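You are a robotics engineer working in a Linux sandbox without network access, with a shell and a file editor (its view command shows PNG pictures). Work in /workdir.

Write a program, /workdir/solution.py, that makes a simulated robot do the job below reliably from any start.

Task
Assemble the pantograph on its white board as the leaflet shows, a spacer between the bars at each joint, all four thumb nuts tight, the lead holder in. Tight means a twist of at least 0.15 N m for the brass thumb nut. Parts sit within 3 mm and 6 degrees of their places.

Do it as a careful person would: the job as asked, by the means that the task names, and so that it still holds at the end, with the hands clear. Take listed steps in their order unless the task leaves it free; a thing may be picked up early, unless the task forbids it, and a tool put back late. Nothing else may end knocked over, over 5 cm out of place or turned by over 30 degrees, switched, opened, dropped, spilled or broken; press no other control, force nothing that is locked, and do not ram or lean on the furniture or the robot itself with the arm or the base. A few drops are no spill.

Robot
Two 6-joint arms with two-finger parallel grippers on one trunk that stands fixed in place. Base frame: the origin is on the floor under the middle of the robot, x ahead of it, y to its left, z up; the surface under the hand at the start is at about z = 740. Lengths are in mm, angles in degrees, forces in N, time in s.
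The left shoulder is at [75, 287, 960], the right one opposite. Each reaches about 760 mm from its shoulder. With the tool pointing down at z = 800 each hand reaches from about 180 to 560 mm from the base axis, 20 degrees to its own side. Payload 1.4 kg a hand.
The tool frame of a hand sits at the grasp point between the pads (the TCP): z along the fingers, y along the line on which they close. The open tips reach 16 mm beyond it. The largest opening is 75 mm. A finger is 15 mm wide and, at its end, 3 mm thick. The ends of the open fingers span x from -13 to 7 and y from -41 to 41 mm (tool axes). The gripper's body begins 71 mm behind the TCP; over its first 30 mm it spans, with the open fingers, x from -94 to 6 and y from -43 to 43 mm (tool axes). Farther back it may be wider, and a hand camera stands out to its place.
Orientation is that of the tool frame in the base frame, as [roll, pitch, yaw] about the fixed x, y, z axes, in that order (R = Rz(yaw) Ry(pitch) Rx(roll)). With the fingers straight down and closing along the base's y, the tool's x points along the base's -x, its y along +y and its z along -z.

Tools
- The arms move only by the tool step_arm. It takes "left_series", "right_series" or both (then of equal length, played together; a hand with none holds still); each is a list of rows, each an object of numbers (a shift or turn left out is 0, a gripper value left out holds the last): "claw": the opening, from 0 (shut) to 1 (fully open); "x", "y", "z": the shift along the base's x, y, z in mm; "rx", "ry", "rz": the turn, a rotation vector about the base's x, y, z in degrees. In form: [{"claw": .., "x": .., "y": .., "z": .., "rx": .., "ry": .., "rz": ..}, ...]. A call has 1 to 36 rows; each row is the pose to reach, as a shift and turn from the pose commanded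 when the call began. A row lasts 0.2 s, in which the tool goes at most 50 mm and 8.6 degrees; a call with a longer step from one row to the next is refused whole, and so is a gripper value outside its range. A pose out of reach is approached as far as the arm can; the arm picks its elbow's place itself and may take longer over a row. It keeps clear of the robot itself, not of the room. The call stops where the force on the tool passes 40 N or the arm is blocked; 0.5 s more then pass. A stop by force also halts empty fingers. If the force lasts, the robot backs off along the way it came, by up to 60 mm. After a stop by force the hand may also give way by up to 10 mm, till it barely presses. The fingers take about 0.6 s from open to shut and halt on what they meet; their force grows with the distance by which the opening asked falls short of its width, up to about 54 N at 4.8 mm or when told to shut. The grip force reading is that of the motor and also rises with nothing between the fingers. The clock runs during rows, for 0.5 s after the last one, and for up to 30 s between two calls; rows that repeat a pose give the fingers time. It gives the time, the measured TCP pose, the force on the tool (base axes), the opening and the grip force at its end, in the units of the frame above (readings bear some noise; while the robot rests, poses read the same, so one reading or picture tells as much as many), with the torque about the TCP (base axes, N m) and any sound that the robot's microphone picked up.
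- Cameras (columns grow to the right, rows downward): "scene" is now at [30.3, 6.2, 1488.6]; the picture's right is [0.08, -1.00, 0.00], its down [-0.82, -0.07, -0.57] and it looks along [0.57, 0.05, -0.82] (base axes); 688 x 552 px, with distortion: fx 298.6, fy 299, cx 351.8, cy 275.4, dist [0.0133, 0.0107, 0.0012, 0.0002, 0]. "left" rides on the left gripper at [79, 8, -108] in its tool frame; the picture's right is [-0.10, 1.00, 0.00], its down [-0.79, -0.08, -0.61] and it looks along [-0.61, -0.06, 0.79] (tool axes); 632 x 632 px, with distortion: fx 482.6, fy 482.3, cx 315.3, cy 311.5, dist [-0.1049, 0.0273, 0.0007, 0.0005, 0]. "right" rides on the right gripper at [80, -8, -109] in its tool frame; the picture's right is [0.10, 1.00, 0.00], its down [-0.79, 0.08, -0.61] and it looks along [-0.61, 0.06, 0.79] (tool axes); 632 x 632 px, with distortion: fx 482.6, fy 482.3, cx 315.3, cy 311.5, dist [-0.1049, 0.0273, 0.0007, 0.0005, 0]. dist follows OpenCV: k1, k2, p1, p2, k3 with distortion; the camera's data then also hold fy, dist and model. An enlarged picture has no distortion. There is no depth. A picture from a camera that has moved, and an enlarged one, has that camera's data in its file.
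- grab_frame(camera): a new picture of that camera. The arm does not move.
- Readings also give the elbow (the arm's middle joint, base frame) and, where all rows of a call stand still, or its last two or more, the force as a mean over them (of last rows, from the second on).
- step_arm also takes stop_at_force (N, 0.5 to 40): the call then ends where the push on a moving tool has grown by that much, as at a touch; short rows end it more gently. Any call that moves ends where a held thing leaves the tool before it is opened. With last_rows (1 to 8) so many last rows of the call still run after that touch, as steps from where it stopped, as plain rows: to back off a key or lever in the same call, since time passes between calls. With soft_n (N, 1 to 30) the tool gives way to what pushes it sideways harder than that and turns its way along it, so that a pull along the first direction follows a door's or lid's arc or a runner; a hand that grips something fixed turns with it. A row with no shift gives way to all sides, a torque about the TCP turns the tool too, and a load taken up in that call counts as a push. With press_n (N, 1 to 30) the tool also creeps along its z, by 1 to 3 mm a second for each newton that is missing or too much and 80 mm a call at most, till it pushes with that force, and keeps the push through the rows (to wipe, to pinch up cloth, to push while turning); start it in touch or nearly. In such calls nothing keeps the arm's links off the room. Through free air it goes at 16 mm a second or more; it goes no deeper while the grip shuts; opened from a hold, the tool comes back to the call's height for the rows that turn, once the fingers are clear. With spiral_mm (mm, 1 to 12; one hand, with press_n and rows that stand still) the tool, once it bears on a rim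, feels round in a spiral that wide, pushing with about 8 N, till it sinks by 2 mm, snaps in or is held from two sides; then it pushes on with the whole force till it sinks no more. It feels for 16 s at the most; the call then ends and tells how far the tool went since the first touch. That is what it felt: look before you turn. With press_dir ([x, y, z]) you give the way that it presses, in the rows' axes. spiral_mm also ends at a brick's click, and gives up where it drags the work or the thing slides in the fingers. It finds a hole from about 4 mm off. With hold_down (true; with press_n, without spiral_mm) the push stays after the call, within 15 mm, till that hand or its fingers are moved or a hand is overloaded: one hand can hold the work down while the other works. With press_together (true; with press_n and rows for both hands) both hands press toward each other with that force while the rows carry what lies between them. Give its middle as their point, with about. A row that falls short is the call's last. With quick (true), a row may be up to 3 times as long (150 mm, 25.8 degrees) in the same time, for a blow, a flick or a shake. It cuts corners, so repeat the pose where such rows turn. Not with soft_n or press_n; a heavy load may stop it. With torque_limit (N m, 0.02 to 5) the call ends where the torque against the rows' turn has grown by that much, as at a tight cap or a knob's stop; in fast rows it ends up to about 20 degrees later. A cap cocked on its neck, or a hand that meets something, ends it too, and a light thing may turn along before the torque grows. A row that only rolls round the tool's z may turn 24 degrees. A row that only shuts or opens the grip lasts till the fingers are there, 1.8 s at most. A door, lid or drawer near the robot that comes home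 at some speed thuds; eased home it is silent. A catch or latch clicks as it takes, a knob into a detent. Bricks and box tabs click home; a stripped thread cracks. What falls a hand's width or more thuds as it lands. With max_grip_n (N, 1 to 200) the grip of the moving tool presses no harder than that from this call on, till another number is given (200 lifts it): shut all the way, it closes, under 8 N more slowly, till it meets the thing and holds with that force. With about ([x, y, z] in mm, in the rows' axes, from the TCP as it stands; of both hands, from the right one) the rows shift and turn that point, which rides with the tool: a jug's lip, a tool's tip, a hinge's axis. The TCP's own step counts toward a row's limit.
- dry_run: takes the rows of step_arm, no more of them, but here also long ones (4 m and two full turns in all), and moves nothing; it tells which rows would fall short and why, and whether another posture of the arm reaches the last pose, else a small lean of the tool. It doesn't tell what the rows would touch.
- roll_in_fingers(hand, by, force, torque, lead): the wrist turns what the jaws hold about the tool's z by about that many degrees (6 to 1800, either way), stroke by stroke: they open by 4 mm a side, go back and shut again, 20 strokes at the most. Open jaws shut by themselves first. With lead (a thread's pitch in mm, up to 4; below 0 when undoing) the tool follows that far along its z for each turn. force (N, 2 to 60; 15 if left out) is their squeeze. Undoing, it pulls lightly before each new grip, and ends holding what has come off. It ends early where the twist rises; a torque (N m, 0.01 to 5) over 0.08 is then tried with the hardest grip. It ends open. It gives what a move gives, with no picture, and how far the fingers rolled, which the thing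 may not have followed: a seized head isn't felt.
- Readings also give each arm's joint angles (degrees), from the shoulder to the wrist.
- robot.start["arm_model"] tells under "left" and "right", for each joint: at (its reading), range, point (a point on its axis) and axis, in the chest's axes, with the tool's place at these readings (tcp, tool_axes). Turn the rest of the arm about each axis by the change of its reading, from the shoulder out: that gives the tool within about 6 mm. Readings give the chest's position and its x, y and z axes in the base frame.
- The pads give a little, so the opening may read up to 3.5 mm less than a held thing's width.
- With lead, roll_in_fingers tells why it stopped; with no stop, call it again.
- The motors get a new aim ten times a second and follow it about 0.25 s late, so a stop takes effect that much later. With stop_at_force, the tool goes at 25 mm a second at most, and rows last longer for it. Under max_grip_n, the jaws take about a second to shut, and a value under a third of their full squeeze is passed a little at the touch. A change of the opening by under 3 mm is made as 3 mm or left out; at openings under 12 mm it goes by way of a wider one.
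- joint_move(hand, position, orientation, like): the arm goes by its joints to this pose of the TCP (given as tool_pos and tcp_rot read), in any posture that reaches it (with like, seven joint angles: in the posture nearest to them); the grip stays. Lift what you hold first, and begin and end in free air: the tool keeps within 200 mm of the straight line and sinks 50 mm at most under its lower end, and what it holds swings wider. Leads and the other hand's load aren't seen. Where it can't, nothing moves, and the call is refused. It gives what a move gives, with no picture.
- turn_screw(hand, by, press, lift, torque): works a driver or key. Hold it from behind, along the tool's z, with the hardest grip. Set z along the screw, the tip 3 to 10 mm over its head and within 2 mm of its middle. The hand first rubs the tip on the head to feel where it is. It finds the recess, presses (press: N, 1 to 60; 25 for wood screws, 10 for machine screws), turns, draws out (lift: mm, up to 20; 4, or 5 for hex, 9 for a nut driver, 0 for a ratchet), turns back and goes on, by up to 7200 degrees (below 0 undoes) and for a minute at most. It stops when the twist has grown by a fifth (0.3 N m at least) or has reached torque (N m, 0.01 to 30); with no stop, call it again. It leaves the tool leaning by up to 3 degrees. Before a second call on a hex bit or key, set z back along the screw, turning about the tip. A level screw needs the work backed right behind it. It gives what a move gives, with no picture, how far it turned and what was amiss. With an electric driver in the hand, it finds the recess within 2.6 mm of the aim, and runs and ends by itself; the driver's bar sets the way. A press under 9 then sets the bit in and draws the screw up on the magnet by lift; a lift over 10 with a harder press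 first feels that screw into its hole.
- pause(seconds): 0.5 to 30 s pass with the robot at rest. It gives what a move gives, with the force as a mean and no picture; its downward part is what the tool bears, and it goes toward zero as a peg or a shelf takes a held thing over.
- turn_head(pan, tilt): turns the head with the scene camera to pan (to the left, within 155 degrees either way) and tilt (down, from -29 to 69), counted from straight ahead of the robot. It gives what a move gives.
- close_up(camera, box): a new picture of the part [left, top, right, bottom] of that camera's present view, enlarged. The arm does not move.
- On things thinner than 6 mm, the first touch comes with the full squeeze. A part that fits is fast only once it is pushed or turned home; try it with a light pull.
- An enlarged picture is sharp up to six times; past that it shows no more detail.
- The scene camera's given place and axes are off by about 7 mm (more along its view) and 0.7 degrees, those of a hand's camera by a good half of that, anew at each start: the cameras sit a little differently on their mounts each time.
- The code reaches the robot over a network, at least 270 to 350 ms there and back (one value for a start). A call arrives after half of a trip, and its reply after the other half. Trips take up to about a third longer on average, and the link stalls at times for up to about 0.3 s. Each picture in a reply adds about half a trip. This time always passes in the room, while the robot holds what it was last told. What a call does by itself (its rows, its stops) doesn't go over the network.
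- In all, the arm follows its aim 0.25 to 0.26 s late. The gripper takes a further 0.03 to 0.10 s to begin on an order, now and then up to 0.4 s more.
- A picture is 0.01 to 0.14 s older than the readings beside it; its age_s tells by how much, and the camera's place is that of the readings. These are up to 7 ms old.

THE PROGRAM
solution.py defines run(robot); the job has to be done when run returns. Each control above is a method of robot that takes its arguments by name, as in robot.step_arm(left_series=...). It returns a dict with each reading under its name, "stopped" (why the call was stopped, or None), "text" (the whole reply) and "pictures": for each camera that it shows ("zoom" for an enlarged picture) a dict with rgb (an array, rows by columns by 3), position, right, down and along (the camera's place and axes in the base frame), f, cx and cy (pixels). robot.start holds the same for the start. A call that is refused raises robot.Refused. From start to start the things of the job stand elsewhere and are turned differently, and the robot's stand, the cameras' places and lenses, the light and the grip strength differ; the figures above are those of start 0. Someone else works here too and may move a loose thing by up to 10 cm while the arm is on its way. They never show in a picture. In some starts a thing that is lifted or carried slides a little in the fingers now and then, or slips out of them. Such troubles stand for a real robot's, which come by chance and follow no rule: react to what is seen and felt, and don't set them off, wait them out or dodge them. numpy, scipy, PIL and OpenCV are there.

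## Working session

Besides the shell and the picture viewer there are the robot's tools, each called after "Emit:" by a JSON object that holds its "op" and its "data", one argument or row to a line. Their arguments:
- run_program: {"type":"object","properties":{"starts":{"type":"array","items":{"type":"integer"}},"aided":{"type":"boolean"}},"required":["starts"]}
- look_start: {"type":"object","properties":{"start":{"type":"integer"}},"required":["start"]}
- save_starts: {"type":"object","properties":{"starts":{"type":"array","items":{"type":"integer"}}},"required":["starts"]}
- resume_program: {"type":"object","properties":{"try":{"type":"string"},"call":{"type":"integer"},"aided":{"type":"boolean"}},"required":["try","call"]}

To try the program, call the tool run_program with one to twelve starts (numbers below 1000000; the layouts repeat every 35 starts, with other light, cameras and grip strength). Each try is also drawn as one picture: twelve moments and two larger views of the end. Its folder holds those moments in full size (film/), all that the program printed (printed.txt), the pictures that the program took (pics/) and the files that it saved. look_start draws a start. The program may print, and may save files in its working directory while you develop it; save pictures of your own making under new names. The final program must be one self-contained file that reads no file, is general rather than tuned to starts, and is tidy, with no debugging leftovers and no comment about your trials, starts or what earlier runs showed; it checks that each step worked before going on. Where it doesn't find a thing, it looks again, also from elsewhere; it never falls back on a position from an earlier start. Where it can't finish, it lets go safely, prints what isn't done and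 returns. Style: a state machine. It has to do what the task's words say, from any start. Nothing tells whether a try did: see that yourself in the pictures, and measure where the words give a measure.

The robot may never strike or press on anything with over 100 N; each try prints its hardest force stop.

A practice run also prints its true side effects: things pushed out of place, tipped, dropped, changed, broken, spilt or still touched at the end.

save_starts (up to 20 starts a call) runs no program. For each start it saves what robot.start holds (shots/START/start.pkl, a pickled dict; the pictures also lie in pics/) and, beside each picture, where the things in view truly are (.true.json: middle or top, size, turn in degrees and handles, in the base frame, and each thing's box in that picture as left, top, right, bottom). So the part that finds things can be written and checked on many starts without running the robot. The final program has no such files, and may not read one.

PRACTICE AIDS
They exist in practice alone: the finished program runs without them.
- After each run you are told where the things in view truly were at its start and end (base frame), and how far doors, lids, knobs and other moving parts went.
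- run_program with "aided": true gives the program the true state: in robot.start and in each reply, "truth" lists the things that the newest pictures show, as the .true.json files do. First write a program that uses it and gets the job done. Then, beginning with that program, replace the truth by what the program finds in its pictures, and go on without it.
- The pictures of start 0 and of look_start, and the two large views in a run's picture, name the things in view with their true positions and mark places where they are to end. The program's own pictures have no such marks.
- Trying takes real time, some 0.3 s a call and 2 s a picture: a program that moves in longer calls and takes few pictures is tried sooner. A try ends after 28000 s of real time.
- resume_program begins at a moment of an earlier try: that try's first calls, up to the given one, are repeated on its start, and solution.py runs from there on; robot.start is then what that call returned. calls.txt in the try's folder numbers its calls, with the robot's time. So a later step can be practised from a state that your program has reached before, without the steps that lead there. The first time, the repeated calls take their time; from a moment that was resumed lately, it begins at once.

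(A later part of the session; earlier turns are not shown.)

```bash
cd /workdir; cat src/geometry.py src/arm.py src/planner.py
```

```text
"""Assembles the pantograph: pivots, lower bars, spacers, upper bars, thumb nuts, lead holder.

Things are found by fitting models of their edges to the pictures. The white board is the
reference for all places, and each arm is calibrated against it. Lengths are in mm, angles
in degrees; a pose is a 4 x 4 matrix, and most helpers also take stacks of them.
"""
import contextlib
import functools
import itertools
import math
from dataclasses import dataclass, field, replace
from enum import Enum, auto

import cv2
import numpy as np
from scipy.spatial import ConvexHull
from scipy.spatial.transform import Rotation
from scipy.stats.qmc import Halton


# ---------------------------------------------------------------- poses

IDENTITY = np.eye(3)
EX, EY, EZ = IDENTITY


def norm(vectors):
    return np.sqrt(np.einsum("...i,...i", vectors, vectors))


def unit(vectors):
    return vectors / (norm(vectors)[..., None] + 1e-12)


def stack(*columns):
    return np.stack(np.broadcast_arrays(*columns), -1).astype(float)


def turn(axis, angle):
    """The rotation about a coordinate axis (0, 1 or 2)."""
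    c, s = np.cos(np.radians(angle)), np.sin(np.radians(angle))
    R = np.tile(IDENTITY, np.shape(angle) + (1, 1))
    i, j = (axis + 1) % 3, (axis + 2) % 3
    R[..., i, i], R[..., i, j], R[..., j, i], R[..., j, j] = c, -s, s, c
    return R


def rot(vector):
    matrices = Rotation.from_rotvec(np.radians(vector).reshape(-1, 3)).as_matrix()
    return matrices.reshape(np.shape(vector) + (3,))


def rotvec(R):
    return np.degrees(Rotation.from_matrix(R.reshape(-1, 3, 3)).as_rotvec()).reshape(R.shape[:-1])


def pose(R=IDENTITY, p=(0, 0, 0)):
    T = np.zeros(np.broadcast_shapes(np.shape(R)[:-2], np.shape(p)[:-1]) + (4, 4))
    T[..., :3, :3], T[..., :3, 3], T[..., 3, 3] = R, p, 1.0
    return T


def flat(x, y, z, yaw=0.0):
    return pose(turn(2, yaw), stack(x, y, z))


def inv(T):
    R = T[..., :3, :3].swapaxes(-1, -2)
    return pose(R, -(R @ T[..., :3, 3:])[..., 0])


def apply(T, points):
    """The points as carried by a pose, or by each pose of a stack."""
    carried = T[..., :3, :3].reshape(-1, 3) @ np.reshape(points, (-1, 3)).T + T[..., :3, 3].reshape(-1, 1)
    return np.moveaxis(carried.reshape(T.shape[:-2] + (3,) + np.shape(points)[:-1]), T.ndim - 2, -1)


def shifted(T, shift):
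    return pose(T[..., :3, :3], T[..., :3, 3] + shift)


def raised(T, height):
    return shifted(T, stack(0, 0, height))


def difference(a, b):
    """The shift and the rotation vector that take pose b to pose a."""
    turned = rotvec(a[..., :3, :3] @ b[..., :3, :3].swapaxes(-1, -2))
    return np.concatenate([a[..., :3, 3] - b[..., :3, 3], turned], -1)


def displaced(T, change):
    return pose(rot(change[..., 3:]) @ T[..., :3, :3], T[..., :3, 3] + change[..., :3])


def twist(frame, vector):
    """The motion by a shift and a rotation vector that are given in a frame."""
    return frame @ pose(rot(vector[..., 3:]), vector[..., :3]) @ inv(frame)


def heading(vector):
    return np.degrees(np.arctan2(vector[..., 1], vector[..., 0]))


def tilt(T):
    return np.degrees(np.arccos(np.clip(T[..., 2, 2], -1, 1)))


def tool_rot(yaw, pitch):
    """Fingers down and the camera behind them, then leaning back by pitch and heading along yaw."""
    return turn(2, yaw) @ turn(1, 180.0 - np.asarray(pitch))


def combinations(*values):
    return np.array(list(itertools.product(*values)), float)


def grid(*ranges):
    """All combinations of the values -half ... half in steps, for pairs (half, step); 0 stands for none."""
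    return combinations(*[np.arange(-(r[0] // r[1]), r[0] // r[1] + 1) * r[1] if r else [0] for r in ranges])


# ---------------------------------------------------------------- kinematics

SIDE = {"left": 1.0, "right": -1.0}
ARM_BASE = {hand: np.array([60.0, 300.0 * side, 960.0]) for hand, side in SIDE.items()}
JOINT_LOW = np.array([-145.0, -85.0, 25.0, -86.5, 4.0, -116.0])
JOINT_HIGH = np.array([170.0, 115.0, 172.0, 86.5, 176.0, 116.0])
SHOULDER, UPPER_ARM, FOREARM, FOREARM_BEND, WRIST_LINK = 20.0, 264.0, 252.24, 13.76, 74.0
WRIST_IN_TOOL = np.array([-44.0, 0.0, -166.3])


def link_angles(q):
    """How far the upper arm, the forearm and the wrist link lean from the vertical, in radians."""
    return np.radians([q[..., 1], q[..., 1] + q[..., 2] - FOREARM_BEND, q[..., 1] + q[..., 2] + q[..., 3]])


def forward(hand, q):
    """The tool's pose for six joint angles."""
    side, (a, b, c) = SIDE[hand], link_angles(q)
    wrist = stack(SHOULDER + UPPER_ARM * np.sin(a) + FOREARM * np.sin(b) + WRIST_LINK * np.sin(c), 0,
                  UPPER_ARM * np.cos(a) + FOREARM * np.cos(b) + WRIST_LINK * np.cos(c))
    R = turn(1, np.degrees(c)) @ turn(0, -side * (q[..., 4] - 90)) @ turn(2, -side * q[..., 5])
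    return pose(turn(2, -side * q[..., 0]), ARM_BASE[hand]) @ pose(R, wrist - R @ WRIST_IN_TOOL)


def inverse(hand, T):
    """The joint angles for a pose, elbow up; out of reach, the arm is stretched toward it."""
    side, wrist = SIDE[hand], apply(T, WRIST_IN_TOOL) - ARM_BASE[hand]
    R = turn(2, -heading(wrist)) @ T[..., :3, :3]
    lean = np.arctan2(R[..., 0, 2], R[..., 2, 2]) % (2 * np.pi)
    swing, roll = np.arcsin(np.clip(-R[..., 1, 2], -1, 1)), np.arctan2(R[..., 1, 0], R[..., 1, 1])
    out = norm(wrist[..., :2]) - SHOULDER - WRIST_LINK * np.sin(lean)
    up = wrist[..., 2] - WRIST_LINK * np.cos(lean)
    bend = np.arccos(np.clip((out ** 2 + up ** 2 - UPPER_ARM ** 2 - FOREARM ** 2) / (2 * UPPER_ARM * FOREARM), -1, 1))
    rise = np.arctan2(out, up) - np.arctan2(FOREARM * np.sin(bend), UPPER_ARM + FOREARM * np.cos(bend))
    q = np.degrees(stack(-side * np.radians(heading(wrist)), rise, bend, lean - rise - bend, -side * swing, -side * roll))
    return q + [0, 0, FOREARM_BEND, -FOREARM_BEND, 90, 0]


def feasible(q):
    """The nearest joint angles within their ranges; a bent elbow draws the tool in and leaves it its height."""
    lack = np.maximum(JOINT_LOW[2] - q[..., 2:3], 0)
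    return np.clip(q + lack * [0, -0.49, 1, -0.51, 0, 0], JOINT_LOW, JOINT_HIGH)


def stretch(elbow):
    """The length of the arm from its shoulder to its wrist link."""
    return (UPPER_ARM + FOREARM) * np.cos(np.radians(elbow - FOREARM_BEND) / 2)


def gravity_loads(hand, q):
    """Rough torques (N m) that the arm's own weight puts on its joints."""
    (a, b, c), swing = link_angles(q), np.radians(q[..., 4] - 90)
    wrist = (0.8 + 0.52 * np.cos(swing)) * np.sin(c)
    elbow = wrist + 4.9 * np.sin(b)
    return stack(0, elbow + 7.9 * np.sin(a), elbow, wrist, 0.52 * np.sin(swing) * np.cos(c), 0)
# ---------------------------------------------------------------- the arms

# How an arm differs from its readings: its base's pose, its joints' zeros, their sag under load, its tool's pose.
ERROR_MEAN = np.r_[0, 0, 0, 0, -1.4, 0, np.zeros(6), 0, 0.04, 0.1, 0.2, 0.2, 0, np.zeros(6)]
ERROR_SIGMA = np.r_[9, 9, 5, 0.7, 0.7, 1, 1, 1.5, 1.5, 3, 3, 4, 1e-3, 0.04, 0.1, 0.3, 0.4, 1e-3, 1, 1, 1, 0.4, 0.4, 0.4]
REPEATABILITY = np.diag([0.8, 0.8, 0.45, 0.14, 0.14, 0.14]) ** 2
ROW_TIME, MOST_ROWS, JOINT_SPEEDS = 0.2, 36, np.array([20.0, 14.0, 20.0, 20.0, 40.0, 40.0])
HEADROOM = 15.0


def eased(path, durations):
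    """Rows along a path whose steps take at least those numbers of rows, easing in and out."""
    steps, marks = difference(path[1:], path[:-1]), np.r_[0, np.cumsum(durations + 1e-6)]
    count = math.ceil(marks[-1]) + (2 if marks[-1] > 2 else 0)
    pace = np.minimum(np.minimum(np.arange(1, count + 1), np.arange(count, 0, -1)), 3)
    places = np.interp(marks[-1] * np.cumsum(pace) / pace.sum(), marks, np.arange(len(marks)))
    index = np.minimum(places.astype(int), len(steps) - 1)
    return displaced(path[index], steps[index] * (places - index)[:, None])


class Dropped(Trouble):
    """The part is no longer between the fingers."""


class Arm:
    """One arm. All poses given to it and by it are true ones; it learns how they differ from its readings."""

    def __init__(self, robot, hand):
        self.robot, self.hand, self.side = robot, hand, SIDE[hand]
        self.note(robot.start)
        self.aim, self.lens = self.read, View.of(robot.start["pictures"][hand])
        self.told_mount = self.mount = inv(self.read) @ self.lens.camera
        self.error, self.samples, self.load, self.parked = ERROR_MEAN, [], None, False

    # Its model.

    def ends(self, error):
        return twist(pose(p=ARM_BASE[self.hand]), error[:6]), twist(pose(), error[18:])

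    def actual(self, q, error):
        base, tool = self.ends(error)
        return base @ forward(self.hand, q + error[6:12] + error[12:18] * gravity_loads(self.hand, q)) @ tool

    def joints(self, T):
        base, tool = self.ends(self.error)
        q = bent = inverse(self.hand, inv(base) @ T @ inv(tool)) - self.error[6:12]
        for _ in range(2):
            q = bent - self.error[12:18] * gravity_loads(self.hand, q)
        return q

    def margin(self, T):
        """The least that it has to spare at a pose, in degrees of a joint or millimetres of reach."""
        q = self.joints(T)
        return np.minimum(np.minimum(q - JOINT_LOW, JOINT_HIGH - q).min(-1), stretch(JOINT_LOW[2]) - stretch(q[..., 2]))

    def bearing(self, point):
        return heading(point - ARM_BASE[self.hand])

    @property
    def pose(self):
        return self.actual(inverse(self.hand, self.read), self.error)

    @property
    def target(self):
        return self.actual(inverse(self.hand, self.aim), self.error)

    @property
    def carried(self):
        return Body(self.load.shape, self.pose @ self.load.pose)

    def learn(self, measured, covariance):
        """Adds a measurement of its present pose to the calibration and solves that anew."""
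        self.samples.append((inverse(self.hand, self.read), measured, np.linalg.cholesky(np.linalg.inv(covariance + REPEATABILITY))))
        q, true, weights = map(np.array, zip(*self.samples))
        prior = np.diag(ERROR_SIGMA ** -2.0)
        for _ in range(3):
            trials = np.array([self.actual(q, self.error + nudge) for nudge in np.r_[0.01 * np.eye(len(prior)), prior[:1] * 0]])
            misses = np.einsum("kni,nij->knj", difference(true, trials), weights)
            misses = (misses / np.sqrt(1 + (len(q) > 4) * norm(misses[-1])[:, None] ** 2 / 30)).reshape(len(misses), -1)
            J = (misses[-1] - misses[:-1]).T / 0.01
            self.error = self.error + np.linalg.solve(J.T @ J + prior, J.T @ misses[-1] - prior @ (self.error - ERROR_MEAN))

    # Its motions.

    def note(self, reply):
        roll, pitch, yaw = reply[self.hand + "_tcp_rot"]
        self.read = pose(turn(2, yaw) @ turn(1, pitch) @ turn(0, roll), reply[self.hand + "_tool_pos"])
        self.gap = reply[self.hand + "_finger_gap"]

    def play(self, poses, gap=None, **options):
        """Runs poses as rows, with one opening or one for each. Returns whether a torque limit ended them."""
        reads = forward(self.hand, feasible(self.joints(np.array(poses))))
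        claws = [{} if g is None else {"claw": min(g / FULL_OPENING, 1.0)} for g in np.broadcast_to(gap, len(reads))]
        pending, longest = list(zip(reads, claws)), np.array([45.0, 8.3]) * (3 if options.get("quick") else 1)
        self.parked = False
        while pending:
            rows, last = [], self.aim
            while pending and len(rows) < MOST_ROWS:
                change, claw = difference(pending[0][0], last), pending[0][1]
                count = math.ceil(max(norm(change.reshape(2, 3)) / longest))
                last = displaced(last, change / count) if count > 1 else pending.pop(0)[0]
                rows.append(dict(zip(("x", "y", "z", "rx", "ry", "rz"), difference(last, self.aim).tolist()), **claw))
            reply = self.robot.step_arm(**{self.hand + "_series": rows}, **options)
            self.note(reply)
            stopped = reply["stopped"]
            self.aim = self.read if stopped or "out of reach" in reply["text"] else last
            if stopped and "torque" in stopped:
                return True
            if stopped and "left the tool" in stopped:
                self.load = None
                raise Dropped("the part slipped out of the fingers")
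            if stopped:
                raise Trouble(f"the {self.hand} arm was stopped: {stopped}")
        return False

    def follow(self, path, speed, gap=None):
        """Goes along a path at up to that many millimetres a second."""
        shifts, turns = norm(difference(path[1:], path[:-1]).reshape(-1, 2, 3)).T
        self.play([*eased(path, np.max([shifts / (ROW_TIME * speed), turns / 7.0, self.paces(path) / 2], 0)), path[-1]], gap)

    def paces(self, path):
        """How many rows each step of a path takes if no joint is to turn faster than it can follow closely."""
        by_joints = (np.abs(np.diff(self.joints(path), axis=0)) / (ROW_TIME * JOINT_SPEEDS)).max(1)
        return np.maximum(by_joints, norm(difference(path[1:], path[:-1])[:, 3:]) / 8.0)

    def move(self, T, speed=70.0):
        self.follow(displaced(self.target, np.linspace(np.zeros(6), difference(T, self.target), 9)), speed)

    def lift(self, height, speed=70.0):
        self.move(raised(self.target, height), speed)

    def grip(self, gap):
        self.play([self.target], gap)

    def relax(self):
        """Takes back a downward push, so that the hand does not drop when it lets go."""
        self.lift(max(self.pose[2, 3] - self.target[2, 3], 0.0))

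    def settle(self, T, tolerance):
        """Goes to a pose and corrects its aim till it is within a tolerance of it."""
        self.move(T)
        for _ in range(3):
            miss = difference(self.pose, T)
            if norm(miss[:2]) < tolerance and -2.0 < miss[2] < 1.2:
                break
            log("   settle", miss)  # DEV
            self.play([displaced(self.target, -0.7 * np.clip(miss, -3, 3))] * 2)

    def approach(self, T):
        """Comes to a pose from above and from its left, so that friction and backlash always act alike."""
        above = raised(T, max(self.target[2, 3] - T[2, 3], 3.5))
        beside = shifted(above, turn(2, self.bearing(T[:3, 3])) @ EY * 4.0)
        descent = np.array([above, T])
        self.play([beside, beside, above, *eased(descent, (above - T)[2:3, 3] / 12.0), T])

    def above(self, poses, relief, gap, margin=HEADROOM):
        """The poses, raised as far as it takes for the gripper and its load to clear the relief by a margin."""
        points = [points for points, _ in gripper_points(round(max(self.gap, gap or 0)))]
        points += [apply(self.load.pose, self.load.shape.skin)] if self.load else []
        return raised(poses, np.maximum(margin - relief.clearance(poses, np.concatenate(points), 20), 0))

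    def travel(self, T, relief, gap=None, margin=HEADROOM):
        """Goes by its joints to a pose or above it, and higher on the way, where it follows its aim less closely."""
        path = self.actual(np.linspace(self.joints(self.target), feasible(self.joints(T)), 50), self.error)
        path[:, 2, 3] = np.linspace(path[0, 2, 3], path[-1, 2, 3], 50)
        way = np.r_[0, np.cumsum(norm(difference(path[1:], path[:-1]) * [1, 1, 0, 2, 2, 2]))]
        margins = margin + np.minimum(0.4 * np.minimum(way, way[-1] - way), 20)
        for _ in range(2):
            heights = self.above(path, relief, gap, margins)[:, 2, 3]
            path[:, 2, 3] = np.minimum(np.maximum.accumulate(heights), np.maximum.accumulate(heights[::-1])[::-1])
            path = self.actual(feasible(self.joints(path)), self.error)
        self.follow(np.r_[self.target[None], path], 150.0, gap)

    def park(self, relief):
        """Goes out to its own side, clear of the other arm and of the head's view."""
        if not self.parked:
            self.travel(pose(tool_rot(62 * self.side, 10), [180, 525 * self.side, 975]), relief)
            self.parked = True

    # Its camera.

    def look(self, point=None, span=None):
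        """A picture from the hand's camera, enlarged to a span round a point if one is given."""
        self.lens.camera = self.pose @ self.mount
        view = take_picture(self.robot, self.hand, self.lens, point, span)
        self.read = view.camera @ inv(self.told_mount)
        view.camera, view.covers = self.pose @ self.mount, [Body(finger_solids(round(self.gap)), self.pose, 1.0)]
        return view

    def find_mount(self):
        """Measures where the camera sits from its view of the fingertips at two openings."""
        shots = []
        for gap in (FULL_OPENING, 20.0):
            self.play([self.target] * 4, gap)
            view = self.look(apply(self.pose, [5, 0, 3]), gap + 50)
            view.camera, view.covers = self.told_mount, ()
            shots.append((view, [Body(finger_outline(self.gap), pose())]))
        fit = align(shots, pose(self.told_mount[:3, :3], [FINGER_NEAR, 0, 10]), [5, 5, 5, 0.4, 0.4, 0.4],
                    grid((9, 0.5), (9, 0.5), (9, 2.25), 0, 0, 0), 2.5)
        log(self.hand, "mount", fit.vector, fit.support, fit.count)  # DEV
        for k, (view, bodies) in enumerate(shots):  # DEV
            overlay(view, moved(bodies, fit.motion), name=f"mount{k}")  # DEV
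        if fit.support < 0.5:
            raise Trouble(f"the {self.hand} fingertips are not to be seen")
        self.mount = inv(fit.motion) @ self.told_mount
# ---------------------------------------------------------------- planning

STROKE_STEP = 4.0


def effort(arm, tools, widths, relief, lift=40.0, slack=0.0):
    """How awkward each tool pose is for an arm that opens and shuts on a width there; infinite where it can't.

    The arm has to reach the pose and a lift above it. The fingertips may lie a slack too deep,
    and the other margins shrink with it.
    """
    lean, roll = 180 - tilt(tools), np.abs(tools[..., 2, 1])
    cost = 0.7 * (lean / 45) ** 2 + ((lean - 44).clip(0) / 10) ** 2 + (roll / 0.3) ** 2
    widths = np.broadcast_to(widths, lean.shape)
    able = (lean < 58) & (roll < 0.62 + 0.06 * slack) & (norm(tools[..., :3, 3] - ARM_BASE[arm.hand]) < 750)
    for height in (0.0, lift):
        margin = arm.margin(raised(tools[able], height))
        cost[able] += (0.5 if height else 3.0) * np.exp(-margin.clip(0) / 7)
        able[able] = margin > (0 if height else 3) - slack / 3
    for width in np.unique(widths[able]):
        wrist, body, tips = gripper_points(width + PLAY)
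        both = np.r_[tips[0], gripper_points(width)[2][0]]
        for (points, reach), least, give in (((both, 1), 0.0, slack), (body, 2.5, slack / 3), (wrist, 5.0, slack / 3)):
            chosen = able & (widths == width)
            room = relief.clearance(tools[chosen], points, reach) - least
            cost[chosen] += 1.5 * np.exp(-room.clip(-1) / 3) if least else -0.8 * room.clip(-slack, 0)
            able[chosen] = room > -give
        chosen = able & (widths == width)
        cost[chosen] += 1.5 * (relief.clearance(tools[chosen], both, 4) < -slack)
    return np.where(able, cost, np.inf)


def resting_places(scene, part, count):
    """Up to that many poses in which a part lies level and safe, spread evenly over the free surfaces."""
    kind, mats = part.kind, np.array([T[:2, 3] for T in scene.mats.values()])
    low = np.array([scene.front + 25, mats[:, 1].min() - 120, 0, 0])
    high = np.array([scene.leaflet[0, 3] - 30, mats[:, 1].max() + 120, 360, len(kind.rests)])
    x, y, yaw, rest = (low + (high - low) * Halton(4, scramble=False).random(12 * count)).T
    R = turn(2, yaw) @ kind.rests[rest.astype(int)]
    poses, skin = pose(R, stack(x, y, 0) - R @ kind.centre), kind.shape.skin[::3]
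    ground, others = scene.ground(), Relief([other.body for other in scene.known(part)], 0.0)
    poses = raised(poses, -ground.clearance(poses, skin, 5))
    points, base = apply(poses, skin), apply(poses, kind.centre + grid(*((half, half / 3) for half in np.minimum(kind.reach, 30) + 4)))
    level = points[..., 2].min(1)
    safe = (ground.height(base).min(1) > level - 0.2) & (level < BOARD_TOP + 0.1) & (points[..., 0].min(1) > scene.front + 12)
    return poses[safe & (others.clearance(poses, skin, 10) > 0)][:count]


class Route:
    """The cheapest way to take a part to its goal, if need be by laying it down to change the grasp or the arm.

    A daring route may begin with the fingers askew or against what the part lies on. Each failure
    with the part shuffles the costs of its grasps a little more, so that other ones get tried.
    """

    RELAY, GOOD = 4.0, 10.0

    def __init__(self, scene, arms, part, goal, daring):
        self.scene, self.arms, self.part, self.goal = scene, arms, part, goal
        self.skews, self.slack = ((0, 8, -8, 16, -16, 24, -24), 3.0) if daring else ((0,), 0.0)
        self.relief, self.grasps = scene.relief(part), part.kind.grasps
        self.places, self.onward, self.searches = np.zeros((0, 4, 4)), np.zeros(0), [250, 1000, 3000]
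        whims = np.random.default_rng(part.failures).uniform(0, 0.4 * min(part.failures, 4), (len(arms), len(self.grasps)))
        self.extra = whims + [grasp.cost / 2 for grasp in self.grasps]
        self.holding = 1.5 * self.efforts(self.seats()).min(0)

    def seats(self):
        """The poses in which the part may be let go at its goal."""
        turns = self.part.kind.turns
        return self.scene.board @ self.goal.seat @ flat(0, 0, self.goal.drop, np.arange(turns) * 360 / turns)

    def efforts(self, poses, skew=0.0, slack=0.0):
        """The effort by pose of the part, arm and grasp."""
        tools, widths = np.array([grasp.tool for grasp in self.grasps]), [grasp.width for grasp in self.grasps]
        table = []
        for chunk in np.array_split(poses, len(poses) // 40 + 1):
            placed = skewed(chunk[:, None] @ tools, skew) if skew else chunk[:, None] @ tools
            table.append(np.stack([effort(arm, placed, widths, self.relief, slack=slack) for arm in self.arms], 1))
        return np.concatenate(table) + self.extra + (skew / 16) ** 2

    def widen(self):
        """Takes more resting places into account."""
        self.places = resting_places(self.scene, self.part, self.searches.pop(0))
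        table = self.efforts(self.places, slack=self.slack)
        for _ in range(3):
            self.onward = self.RELAY + (table + self.holding).min((1, 2))
            self.holding = np.minimum(self.holding, (table + self.onward[:, None, None]).min(0, initial=np.inf))

    def pick(self, search=True):
        """The cost of the way from where the part lies, and the arm and the grasp to begin it with."""
        here = np.concatenate([self.efforts(self.part.pose[None], skew, self.slack) for skew in self.skews])
        while search and self.searches and np.isfinite(here).any():
            if (here + self.holding).min() < here.min() + self.GOOD * (4 - len(self.searches)):
                break
            self.widen()
        k, a, g = np.unravel_index((here + self.holding).argmin(), here.shape)
        return here[k, a, g] + self.holding[a, g], self.arms[a], replace(self.grasps[g], skew=self.skews[k])

    def allows(self, arm, tool, width):
        """Whether a grasp is still fair once the part's pose is known better."""
        return np.isfinite(effort(arm, tool[None], width, self.relief, slack=self.slack + 2.0)[0])

    def place(self, arm, width):
        """The pose to take the part to as the arm holds it, and whether that is its goal."""
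        while True:
            seats, tool = self.seats(), inv(arm.load.pose)
            costs = np.r_[1.5 * effort(arm, seats @ tool, width, self.relief, slack=1.5),
                          effort(arm, self.places @ tool, width, self.relief, slack=3.0) + self.onward]
            if np.isfinite(costs).any():
                return np.r_[seats, self.places][costs.argmin()], costs.argmin() < len(seats)
            if not self.searches:
                raise Trouble("there is no place for the part as it is held")
            self.widen()


def plan_strokes(scene, arms, nut, busy):
    """The arm and the tool poses, clockwise round a nut at steps of STROKE_STEP, that turn it soonest and most easily."""
    seated, relief, best = scene.board @ nut.goal.seat, scene.relief(nut), (0, None, None)
    for arm, grasp in itertools.product(arms, grasps(NUT_WIDTH, NUT.centre, [0], floor=3.0)):
        tools = flat(*seated[:3, 3], arm.bearing(seated[:3, 3]) + np.arange(120, -121, -STROKE_STEP)) @ grasp.tool
        costs, paces = effort(arm, tools, grasp.width, relief, lift=8.0), arm.paces(tools)
        for first, last in itertools.combinations(np.flatnonzero(np.isfinite(costs) & (arm.margin(tools) > 5)), 2):
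            rows = paces[first:last].sum()
            merit = (last - first) / (1.3 * rows + 22) * (1.2 if arm is busy else 1.0) / (3 + costs[first:last + 1].max())
            if merit > best[0] and last - first > 5 and rows < MOST_ROWS - 5:
                best = merit, arm, inv(seated) @ tools[first:last + 1]
    if best[1] is None:
        raise Trouble("neither arm can turn the nut")
    return best[1:]
```

```bash
cd /workdir; cat src/sight.py src/scene.py
```

```text
# ---------------------------------------------------------------- close looks from a hand

def refit(view, bodies, frame, covers, *searches):
    """Aligns bodies by searches that grow ever wider, for as long as the fit is poor and they clearly better it.

    A search is the support under which it is made, the expected size of the motion, and its trial motions.
    """
    scale, best = view.scale(frame[:3, 3]), None
    reaches = np.round(np.geomspace(max(1.3 * scale, 6), max(scale / 4, 2), 7)).astype(int)
    for support, sigma, vectors in searches:
        if best is None or best.support < support:
            fit = align([(view, bodies)], frame, sigma, vectors, max(1.5, 0.5 * scale), 3, covers, reaches=reaches)
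            log("    search", support, fit.support, fit.vector)  # DEV
            best = fit if best is None or fit.support > 1.3 * best.support else best
    return best


def calibrate(scene, arm):
    """Learns an arm's errors from views of the board and of the mat on its side, in various postures."""
    board, mat = scene.board, scene.mats[RACK if arm.side > 0 else STANDS]
    postures = ((board, 0, 20, 110, 0, 5), (board, -50, -60, 60, 35, 15), (board, -50, -30, 60, -40, -10),
                (board, -10, 0, 55, 0, 35), (board, 40, 40, 60, -30, 20), (board, 40, 0, 70, 30, 25),
                (board, 20, 60, 70, 70, 0), (board, 20, 60, 70, -70, 0),
                (mat, 30, -120, 90, 0, 15), (mat, -80, 0, 110, 0, -5), (mat, 30, 70, 110, 0, 15))
    arm.samples, steps = [], np.arange(25)
    for plate, x, y, z, yaw, pitch in postures:
        point, rough = apply(plate, [x, y * arm.side, z]), len(arm.samples) < 2
        inward = turn(2, arm.bearing(point)) @ -EX
        trials = pose(tool_rot(arm.bearing(point) + yaw, np.minimum(pitch + 2.5 * steps, 44)), point + 8 * steps[:, None] * inward)
        arm.travel(trials[(arm.margin(trials) > 7).argmax()], scene.skyline(), margin=45.0 if rough else 16.0)
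        if arm.mount is arm.told_mount:
            arm.find_mount()
            arm.grip(FULL_OPENING)
        sight_self(scene, arm, scene.assembly() if plate is board else [b for b in scene.bodies() if b.shape is not LEAFLET])
    log(arm.hand, "error", arm.error, scene.greys)  # DEV
    if len(arm.samples) < 6:
        raise Trouble(f"the {arm.hand} camera did not find the board often enough")


def sight_self(scene, arm, bodies):
    """Adds to an arm's calibration by a view of bodies whose poses are known."""
    view, covers, sigma = arm.look(), scene.bodies(), [9, 9, 9, 5, 5, 5]
    axis = view.camera[:3, 2]
    frame = pose(view.camera[:3, :3], view.eye + axis * min((BOARD_TOP - view.eye[2]) / min(axis[2], -0.1), 300))
    near, far = grid((14, 1), (14, 1), 0, 0, 0, (2, 1)), grid((36, 3), (36, 3), (16, 8), (7, 3.5), (7, 3.5), (6, 3))
    for vectors, blur in ((near, 2.0), (far, 4.0))[not arm.samples:]:
        rough = align([(view, bodies)], frame, sigma, vectors, blur, 5, covers, reaches=(14, 10, 8, 6, 4, 3, 2, 2))
        log("    search", blur, rough.support, rough.vector)  # DEV
        overlay(view, moved(bodies, rough.motion))  # DEV
        if rough.support > 0.62:
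            fit = fit_edges([(view, moved(bodies, rough.motion))], pose(p=arm.pose[:3, 3]), sigma, reaches=(2,), covers=covers)
            view.camera = inv(fit.motion @ rough.motion) @ view.camera
            log(arm.hand, "sight", difference(view.camera @ inv(arm.mount), arm.pose), np.sqrt(np.diag(fit.covariance)), fit.support, fit.count)  # DEV
            arm.learn(view.camera @ inv(arm.mount), fit.covariance)
            return scene.note_grey(arm.hand, view)


def viewpoint(scene, arm, part, tool, skyline, gap):
    """A pose over everything, as near to a tool pose as gives the hand's camera a free view of a part."""
    back, aside, upright = combinations((0, 40, 80), (0, 30, -30, 60, -60), (0, 20)).T
    frame = flat(*tool[:3, 3], heading(tool[:3, 1]) - 90)
    poses, covers = arm.above(twist(frame, stack(-back, aside, 0, 0, upright, 0)) @ tool, skyline, gap), scene.bodies(part)
    views = [replace(arm.lens, camera=T @ arm.mount, covers=[Body(finger_solids(round(gap)), T, 1.0)]) for T in poses]
    shown = np.array([visible_edges(view, [part.body], covers, spacing=0).shape[1] for view in views])
    merits = np.minimum(shown / max(shown.max(), 1), 0.7) - 0.001 * (back + abs(aside)) - 0.003 * upright - (arm.margin(poses) < -2)
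    log("  viewpoint", back[merits.argmax()], aside[merits.argmax()], upright[merits.argmax()], shown[0], shown[merits.argmax()], shown.max())  # DEV
    return poses[merits.argmax()]


def sight_loose(scene, arm, part):
    """The pose in which the hand sees a loose part near its known place, or None."""
    kind, lean = part.kind, tilt(part.pose)
    view, step = arm.look(part.centre, kind.span + 30), min(6.0, 120 / kind.span)
    rocks = 8.0 if np.abs(lean - tilt(kind.level)).min() > 5 else 0.3
    spin, turns = (0.1, 0) if kind.turns > 4 and abs(lean - 90) > 85 else (8, (3 * step, step))
    fit = refit(view, [part.body], pose(p=part.centre), scene.bodies(part),
                (1.0, [6, 6, 1.5, rocks, rocks, spin], grid((10, 1), (10, 1), 0, 0, 0, turns)),
                (0.6, [9, 9, 6, rocks + 1, rocks + 1, spin], grid((18, 1.5), (18, 1.5), (9, 4.5), 0, 0, turns)))
    log("loose", kind.name, fit.vector, fit.support, fit.count, versus(fit.motion @ part.pose, kind))  # DEV
    overlay(view, moved([part.body], fit.motion), scene.bodies(part))  # DEV
    return fit.motion @ part.pose if fit.support > 0.55 else None


def sight_load(arm, kind):
    """Measures how the part lies between the fingers: much as before, unless it has clearly slid. Tells whether it has."""
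    view, step = arm.look(apply(arm.carried.pose, kind.centre), kind.span + 20), min(4.0, 240 / kind.span)
    askew = (6 * step, 1.5 * step)
    fit = refit(view, [arm.carried], arm.pose @ pose(p=PADS), (),
                (1.0, [1.2, 0.5, 1.2, 0.4, 0.5, 0.4], grid((2, 1), 0, (2, 1), 0, 0, 0)),
                (0.75, [4, 1, 4, 3, 10, 3], grid((9, 1), 0, (9, 1), 0, (5 * step, step), 0)),
                (0.5, [4, 2, 4, 10, 20, 10], grid((6, 1.5), (1.5, 1.5), (6, 1.5), askew, (40, 10), askew)))
    log("load", kind.name, fit.vector, fit.support, fit.count, versus(fit.motion @ arm.carried.pose, kind))  # DEV
    overlay(view, moved([arm.carried], fit.motion))  # DEV
    if fit.support < 0.4:
        raise Trouble(f"the {kind.name} is not to be seen between the fingers")
    arm.load.pose = inv(arm.pose) @ fit.motion @ arm.carried.pose
    return norm(fit.vector) > 2.5


def sight_board(scene, arm):
    """The pose in which the hand sees the board. The scene follows if the board has shifted."""
    view, covers = arm.look(), scene.bodies() + ([arm.carried] if arm.load else [])
    fit = refit(view, scene.assembly(), pose(p=stack(*arm.pose[:2, 3], BOARD_TOP)), covers,
                (1.0, [4, 4, 0.8, 0.15, 0.15, 1.5], grid((8, 1), (8, 1), 0, 0, 0, (2, 0.5))),
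                (0.6, [8, 8, 3, 1, 1, 3], grid((16, 1), (16, 1), (3, 3), 0, 0, (4, 1))))
    log("board", fit.vector, fit.support, fit.count)  # DEV
    overlay(view, moved(scene.assembly(), fit.motion), covers)  # DEV
    if fit.support < 0.45:
        raise Trouble("the board is not where it was")
    seen = fit.motion @ scene.board
    scene.move_board(seen)
    return seen


def sight_mounted(scene, arm, part):
    """The pose in which the hand sees a part at or above its seat, or None."""
    view, covers = arm.look(part.centre + 4 * EZ, part.kind.span + 30), scene.bodies(part)
    above = grid((1, 1), (1, 1), (9, 1), 0, (6, 1) if part.kind.long else 0, 0) + [0, 0, 7, 0, 0, 0]
    fit = refit(view, [part.body], part.pose, covers,
                (1.0, [1.2, 1.2, 0.7, 0.7, 0.7, 1], grid((2, 1), (2, 1), 0, 0, 0, 0)), (0.75, [1, 1, 8, 3, 4, 2], above))
    log("mounted", part.kind.name, fit.vector, fit.support, fit.count, versus(fit.motion @ part.pose, part.kind))  # DEV
    overlay(view, moved([part.body], fit.motion), covers)  # DEV
    return fit.motion @ part.pose if fit.support > 0.45 else None
# ---------------------------------------------------------------- the scene

class Trouble(Exception):
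    """A step did not work out; the program looks at the scene anew."""


@dataclass(eq=False)
class Part:
    """A part at its last known pose (None if that is unknown); once mounted at a goal, it rides with the board."""
    kind: Kind
    pose: np.ndarray = None
    goal: Goal = None
    failures: int = 0
    turned: float = 0.0
    tight: bool = False

    @property
    def body(self):
        return Body(self.kind.shape, self.pose, floor=BOARD_TOP if self.goal else -np.inf)

    @property
    def centre(self):
        return apply(self.pose, self.kind.centre)

    def fits(self, seen):
        """Whether a pose in which it is seen is as good as its own."""
        miss = apply(seen, self.kind.ends) - apply(self.pose, self.kind.ends)
        return norm(miss[:, :2]).max() < 3.5 and np.abs(miss[:, 2]).max() < 3.0 and tilt(seen) < 6


class Scene:
    """What is known of the things on the table."""

    FOUND, SURE = 0.55, 0.66

    def __init__(self, robot):
        self.robot, self.parts = robot, [Part(goal.kind) for goal in GOALS]
        self.board, self.mats, self.leaflet, self.front = None, {}, None, 0.0
        self.correction, self.greys, self.doubted = pose(), {}, []

    def fixtures(self):
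        if self.board is None:
            return []
        return [Body(BOARD, self.board), Body(LEAFLET, self.leaflet), *(Body(shape, T) for shape, T in self.mats.items())]

    def known(self, without=None):
        return [part for part in self.parts if part.pose is not None and part is not without]

    def bodies(self, without=None):
        """All that is known and may hide something."""
        return self.fixtures() + [part.body for part in self.known(without)]

    def assembly(self):
        return [Body(BOARD, self.board)] + [part.body for part in self.parts if part.goal]

    def ground(self, things=(), level=TABLE):
        plates = [Body(SLAB, self.board), *(Body(MAT, T) for T in self.mats.values())] if self.mats else []
        return Relief([PLATFORM, *plates, *self.fixtures(), *things], level)

    def relief(self, without=None):
        return self.ground([part.body for part in self.known(without)])

    def skyline(self):
        """The relief to travel over: nowhere lower than a part that may stand there unknown."""
        return self.ground([part.body for part in self.known()], MAT_TOP + 42 if self.mats else 900.0)

    def loose(self, kind):
        return [part for part in self.parts if part.kind is kind and not part.goal]

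    def missing(self):
        return [part for part in self.parts if part.pose is None]

    def move_board(self, seen):
        for part in self.parts:
            if part.goal:
                part.pose = levelled(seen) @ inv(self.board) @ part.pose
        self.board = levelled(seen)

    # Looking from the head.

    def overview(self, lens=None, point=None, span=None):
        view = take_picture(self.robot, "scene", lens, point, span)
        view.camera = self.correction @ view.camera
        return view

    def find_board(self, wide):
        """Finds the board. At first its known height and level also correct the pose of the head's camera."""
        first = self.board is None
        guess, reach = (flat(500, 90, BOARD_TOP), 234) if first else (self.board, 120)
        fit = align([(wide, [Body(BOARD, guess)])], guess, [300, 300, 10 if first else 0.1, 0.01, 0.01, 30],
                    grid((reach, 6), (reach, 6), 0, 0, 0, (21, 3)), 1.5, 6, reaches=(4, 3, 2, 2))
        guess = fit.motion @ guess
        close = self.overview(wide, guess[:3, 3], 400)
        mounted = [] if first else moved(self.assembly()[1:], guess @ inv(self.board))
        fit = align([(close, [Body(BOARD, guess), *mounted])], guess, [9, 9, 9, 1, 1, 2] if first else [9, 9, 0.1, 0.01, 0.01, 2],
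                    grid((6, 2), (6, 2), 0, 0, 0, (2, 1)))
        log("board", fit.support, fit.count, fit.vector)  # DEV
        if fit.support < 0.4:
            raise Trouble("the board is not to be seen")
        seen = fit.motion @ guess
        if first:
            self.correction = levelled(seen) @ inv(seen)
            wide.camera = self.correction @ wide.camera
        return levelled(seen)

    def find_mat(self, wide, board, fittings, side):
        """The pose of the mat on one side of the board, and an enlarged view of that side."""
        guess = flat(board[0, 3], board[1, 3] + 305 * side, MAT_TOP)
        bodies = [Body(MAT, guess), Body(fittings, guess)]
        for yaw in (6, 36):
            rough = align([(wide, bodies)], guess, [300, 300, 0.1, 0.01, 0.01, 20],
                          grid((160, 5), (150, 5), 0, 0, 0, (yaw, 3)), 1.2, 4, reaches=(4, 3, 2, 2)).motion
            close = self.overview(wide, (rough @ guess)[:3, 3], 560)
            fit = align([(close, moved(bodies, rough))], rough @ guess, [5, 5, 0.1, 0.01, 0.01, 2], grid((6, 2), (6, 2), 0, 0, 0, (2, 1)))
            log("mat", fit.support, fit.count, fit.vector)  # DEV
            if fit.support > 0.4:
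                return fit.motion @ rough @ guess, close
        raise Trouble("a mat is not to be seen")

    def find_leaflet(self, wide, mats):
        x, y, _ = np.mean([T[:3, 3] for T in mats.values()], 0)
        guess = flat(x + 185, y, TABLE)
        fit = align([(wide, [Body(LEAFLET, guess)])], guess, [50, 90, 1, 0.01, 1, 3],
                    grid((60, 4), (140, 4), 0, 0, 0, 0), 1.2, 3, reaches=(4, 3, 2, 2))
        return fit.motion @ guess if fit.support > 0.6 else guess

    def find_front(self, wide, mats):
        """Where the table begins: the nearest line before the mats that still has the colour beside them."""
        xs = min(T[0, 3] for T in mats.values()) - 168 - np.arange(0, 150, 2.0)
        ys = np.linspace(*(T[1, 3] for T in mats.values()), 40)
        level = np.log(sample(wide.rgb, wide.project(stack(xs[:, None], ys, TABLE))) + 8.0)
        tint = np.median(level - level.mean(-1, keepdims=True), 1)
        return xs[np.argmax(np.append(norm(tint - tint[0])[1:], 1.0) > 0.06)]

    def survey(self):
        """Finds the fixtures and all loose parts that the head's camera shows."""
        wide = self.overview()
        board = self.find_board(wide)
        (rack, left), (stands, right) = self.find_mat(wide, board, RACK, 1), self.find_mat(wide, board, STANDS, -1)
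        mats = {RACK: rack, STANDS: stands}
        self.move_board(board)
        self.mats, self.leaflet, self.front = mats, self.find_leaflet(wide, mats), self.find_front(wide, mats)
        views = [left, self.overview(wide, stack((rack[0, 3] + stands[0, 3]) / 2, board[1, 3], MAT_TOP), 560), right]
        self.note_grey("scene", right)
        for part in self.parts:
            is_bare = part.goal in STEPS[0] and not hidden(part.centre[None], part.centre + 100 * EZ, self.bodies(part))[0]
            if is_bare and self.merit(views, part) < self.FOUND - 0.1:
                part.goal = None
        for kind in KINDS:
            parts = [part for part in self.loose(kind) if part.pose is None or self.merit(views, part) < self.SURE]
            earlier = [part.pose for part in parts if part.pose is not None]
            for part in parts:
                part.pose = None
            self.discover(views, "scene", kind)
            for T in earlier:
                free = [part for part in parts if part.pose is None]
                if free and not self.overlaps(kind, T):
                    free[0].pose = T
        for view in [wide] + views:  # DEV
            overlay(view, self.bodies(), name=f"s{id(view) % 97}")  # DEV

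    def note_grey(self, camera, view):
        """Learns the mats' grey in a camera from a view that shows enough of them."""
        points = np.concatenate([apply(T, grid((140, 10), (120, 10), 0)) for T in self.mats.values()])
        points = points[view.shows(points)]
        points = points[~hidden(points, view.eye, [*self.bodies(), *view.covers])]
        if len(points) > 100:
            self.greys[camera] = np.percentile(sample(view.rgb, view.project(points)), 65, axis=0)

    # Finding parts.

    def merit(self, views, part):
        """How well the head's views show a part where it is thought to be."""
        matchers = (Matcher(view, self.greys["scene"], part.kind, part.centre, 1.8, self.bodies(part))
                    for view in views if view.shows(part.centre))
        merit = max((matcher.best(part.pose, grid((4, 1), (4, 1)))[0] for matcher in matchers), default=0.0)  # DEV
        log("  merit", part.kind.name, bool(part.goal), merit)  # DEV
        return merit  # DEV
        return max((matcher.best(part.pose, grid((4, 1), (4, 1)))[0] for matcher in matchers), default=0.0)

    def discover(self, views, camera, kind):
        """Looks for the parts of a kind whose place is unknown."""
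        wanted = [part for part in self.loose(kind) if part.pose is None]
        if not wanted or camera not in self.greys:
            return
        grey, relief, found = self.greys[camera], self.relief(), []
        if kind is HOLDER:
            home = self.mats[STANDS] @ HOLDER_IN_STAND
            found = [Matcher(view, grey, kind, apply(home, kind.centre), 1.8, self.bodies()).best(home, grid((4, 1), (4, 1)))
                     for view in views]
        proposals = sorted((p for view in views for p in self.proposals(view, grey, kind)), key=lambda p: -p[0])
        tried = []
        for _, view, point in proposals:
            enough = sum(merit > self.SURE for merit, _ in found) >= len(wanted)
            if enough or len(tried) > len(wanted) + 5:
                break
            if all(norm(point - other) > 14 for other in tried):
                tried.append(point)
                found.append(self.recognise(view, grey, kind, point, relief))
        for merit, T in sorted(found, key=lambda f: -f[0]):
            if T is not None:  # DEV
                log("  seen", kind.name, merit, apply(T, kind.centre), tilt(T), heading(T[:3, 2 if tilt(T) > 10 else 0]), self.overlaps(kind, T))  # DEV
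            is_likely = merit > self.FOUND and not self.doubts(kind, T) if camera == "scene" else merit > self.SURE
            if wanted and is_likely and not self.overlaps(kind, T):
                wanted.pop().pose = T

    def doubts(self, kind, T):
        """Whether a hand has looked in vain for such a part in that pose."""
        return any(body.shape is kind.shape and norm((body.pose - T)[:3, 3]) < 6 and abs(tilt(body.pose) - tilt(T)) < 12
                   for body in self.doubted)

    def overlaps(self, kind, T):
        """Whether a part at that pose would lie within something that is known."""
        points = apply(T, kind.centre + 0.8 * (kind.core - kind.centre))
        inside = [solid.depth(apply(inv(body.pose), points)) < 1.0 for body in self.bodies() for solid in body.shape.solids]
        twins = [part for part in self.parts if part.kind is kind and part.pose is not None]
        return np.any(inside, 0).mean() > 0.5 or any(norm(part.centre - apply(T, kind.centre)) < 14 for part in twins)

    def proposals(self, view, grey, kind):
        """Points where a patch of the kind's colour and size, or a round rim of its size, stands out."""
        ys = [T[1, 3] for T in self.mats.values()]
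        plane = stack(np.arange(self.front - 10, self.leaflet[0, 3] + 90, 2.0)[:, None],
                      np.arange(min(ys) - 260, max(ys) + 230, 2.0), 752.0)
        alike = [part.body for part in self.parts if part.kind is kind and part.pose is not None]
        alike += self.fixtures() if kind is BLACK else [Body(LEAFLET, self.leaflet)]
        shown = view.shows(plane, 12)
        shown[shown] = ~hidden(plane[shown], view.eye, [Body(b.shape, b.pose, 1.5) for b in [*alike, *view.covers]])
        rgb = sample(cv2.GaussianBlur(view.rgb, (0, 0), 0.7), view.project(plane))
        likeness, (length, width) = kind.likeness(rgb, grey) * shown, kind.size[:2]
        offsets = stack(*np.ogrid[-length / 2 - 14:length / 2 + 15:2, -length / 2 - 14:length / 2 + 15:2])
        response = np.zeros(shown.shape, np.float32)
        for yaw in range(0, 180, 4 if length > width else 180):
            outside = (np.abs(offsets @ turn(2, yaw)[:2, :2]) - [length / 2, width / 2]).max(-1)
            inner, outer = outside < 0, (outside > 5) & (outside < 12)
            response = np.maximum(response, cv2.filter2D(likeness, -1, inner / inner.sum() - outer / outer.sum()))
        if kind is SPACER:
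            products, rim = gradient_products(np.log(rgb.astype(np.float32) + 40), 0.6), turn(2, np.arange(0, 360, 15))[:, :2, 0]
            rims = [np.roll(edge_strength(products, way[::-1]), np.round(-5 * way).astype(int), (0, 1)) for way in rim]
            response = np.maximum(response, 1.5 * np.mean(rims, 0) * shown)
        peaks = (response == cv2.dilate(response, np.ones((9, 9)))) & (response > 0.15)
        return [(value, view, point) for value, point in zip(response[peaks], plane[peaks])]

    def recognise(self, view, grey, kind, point, relief):
        """The merit and the pose of the best match near a point, in any attitude in which the kind may rest."""
        covers, results = self.bodies(), []
        middle = apply(settled(kind, pose(kind.level[:1], point - kind.level[0] @ kind.centre), view.eye, relief, 3.0)[0], kind.centre)
        rough, exact = (Matcher(view, grey, kind, middle, scale, covers) for scale in (1.3, np.clip(view.scale(point), 1.8, 3.5)))
        for R, sigma, doubt in ((kind.level, [6, 6, 0.5, 0.5, 0.5, 8], 0.0), (kind.leaning, [6, 6, 1, 8, 8, 8], 0.025)):
            if len(R) == 0 or any(merit > 0.82 for merit, _ in results):
                break
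            poses = settled(kind, pose(R, point - R @ kind.centre), view.eye, relief, 3.0)
            for _, T in sorted((rough.best(T, grid((12, 1.5), (12, 1.5))) for T in poses), key=lambda trial: -trial[0])[:4]:
                for reaches in ((5, 4, 3), (3, 2, 2)):
                    T = settled(kind, T[None], view.eye, relief, 0.5)[0]
                    T = fit_edges([(exact.view, [Body(kind.shape, T)])], pose(p=apply(T, kind.centre)), sigma,
                                  reaches=reaches, covers=covers).motion @ T
                results.append((exact.best(T)[0] - doubt, T))
        return max(results, key=lambda result: result[0] - 0.075 * (tilt(result[1]) > 10))


def levelled(board):
    return flat(*board[:2, 3], BOARD_TOP, heading(board[:3, 0]))


def settled(kind, poses, eye, relief, step):
    """Slides each pose along its line of sight to the lowest place at which the part is clear of the relief."""
    rays = apply(poses, kind.centre) - eye
    lifts = TABLE - apply(poses, kind.shape.skin)[..., 2].min(1) + np.arange(0, 60, step)[:, None]
    trials = shifted(poses, lifts[..., None] * rays / rays[:, 2:])
    free = relief.clearance(trials, kind.shape.skin[::math.ceil(step)]) > -0.4
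    return trials[free.argmax(0), np.arange(len(poses))]


class Matcher:
    """Rates poses of a part in a cropped view: edges where it has them, its colour within and not around."""

    def __init__(self, whole, grey, kind, point, scale, covers):
        self.view = view = whole.crop(point, kind.span + 30, scale)
        self.kind = kind
        steps = (np.arange(view.size[0]) - view.centre[0]) / view.focal[0]
        rays = apply(pose(view.camera[:3, :3]), stack(steps[None], steps[:, None], 1.0).reshape(-1, 3))
        points = view.eye + rays * (norm(point - view.eye) - kind.size[1] / 2)
        clear = (view.shows(points, 0) & ~hidden(points, view.eye, [*covers, *view.covers])).reshape(view.size)
        self.layers = np.dstack([gradient_products(view.tone, 1.1), clear]).astype(np.float32)
        self.likeness = np.where(clear, kind.likeness(view.rgb, grey), 0.4).astype(np.float32)

    def best(self, T, offsets=np.zeros((1, 2))):
        """The best merit under shifts by some pixels, and the pose so shifted."""
        view, offsets = self.view, offsets[:, None]
        points, tangents, outward = visible_edges(view, [Body(self.kind.shape, T)], spacing=max(3.5, self.kind.span / 25))
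        if len(points) < 10:
            return 0.0, T
        pixels, normals = edge_normals(view, points, tangents)
        layers = sample(self.layers, pixels + offsets)
        edges = (edge_strength(layers[..., :3], normals) * layers[..., 3]).sum(1) / (layers[..., 3].sum(1) + 12)
        rim = (points + 2.5 * outward)[norm(outward) > 0.5]
        within, around = (sample(self.likeness, view.project(p) + offsets).sum(1) / max(len(p), 1)
                          for p in (apply(T, self.kind.core), rim))
        merits = edges + 0.35 * (within - around)
        centre = apply(T, self.kind.centre)
        ray = view.camera[:3, :3] @ stack(*(view.project(centre) + offsets[merits.argmax(), 0] - view.centre) / view.focal, 1.0)
        return merits.max(), shifted(T, view.eye + ray * (centre - view.eye)[2] / ray[2] - centre)
```

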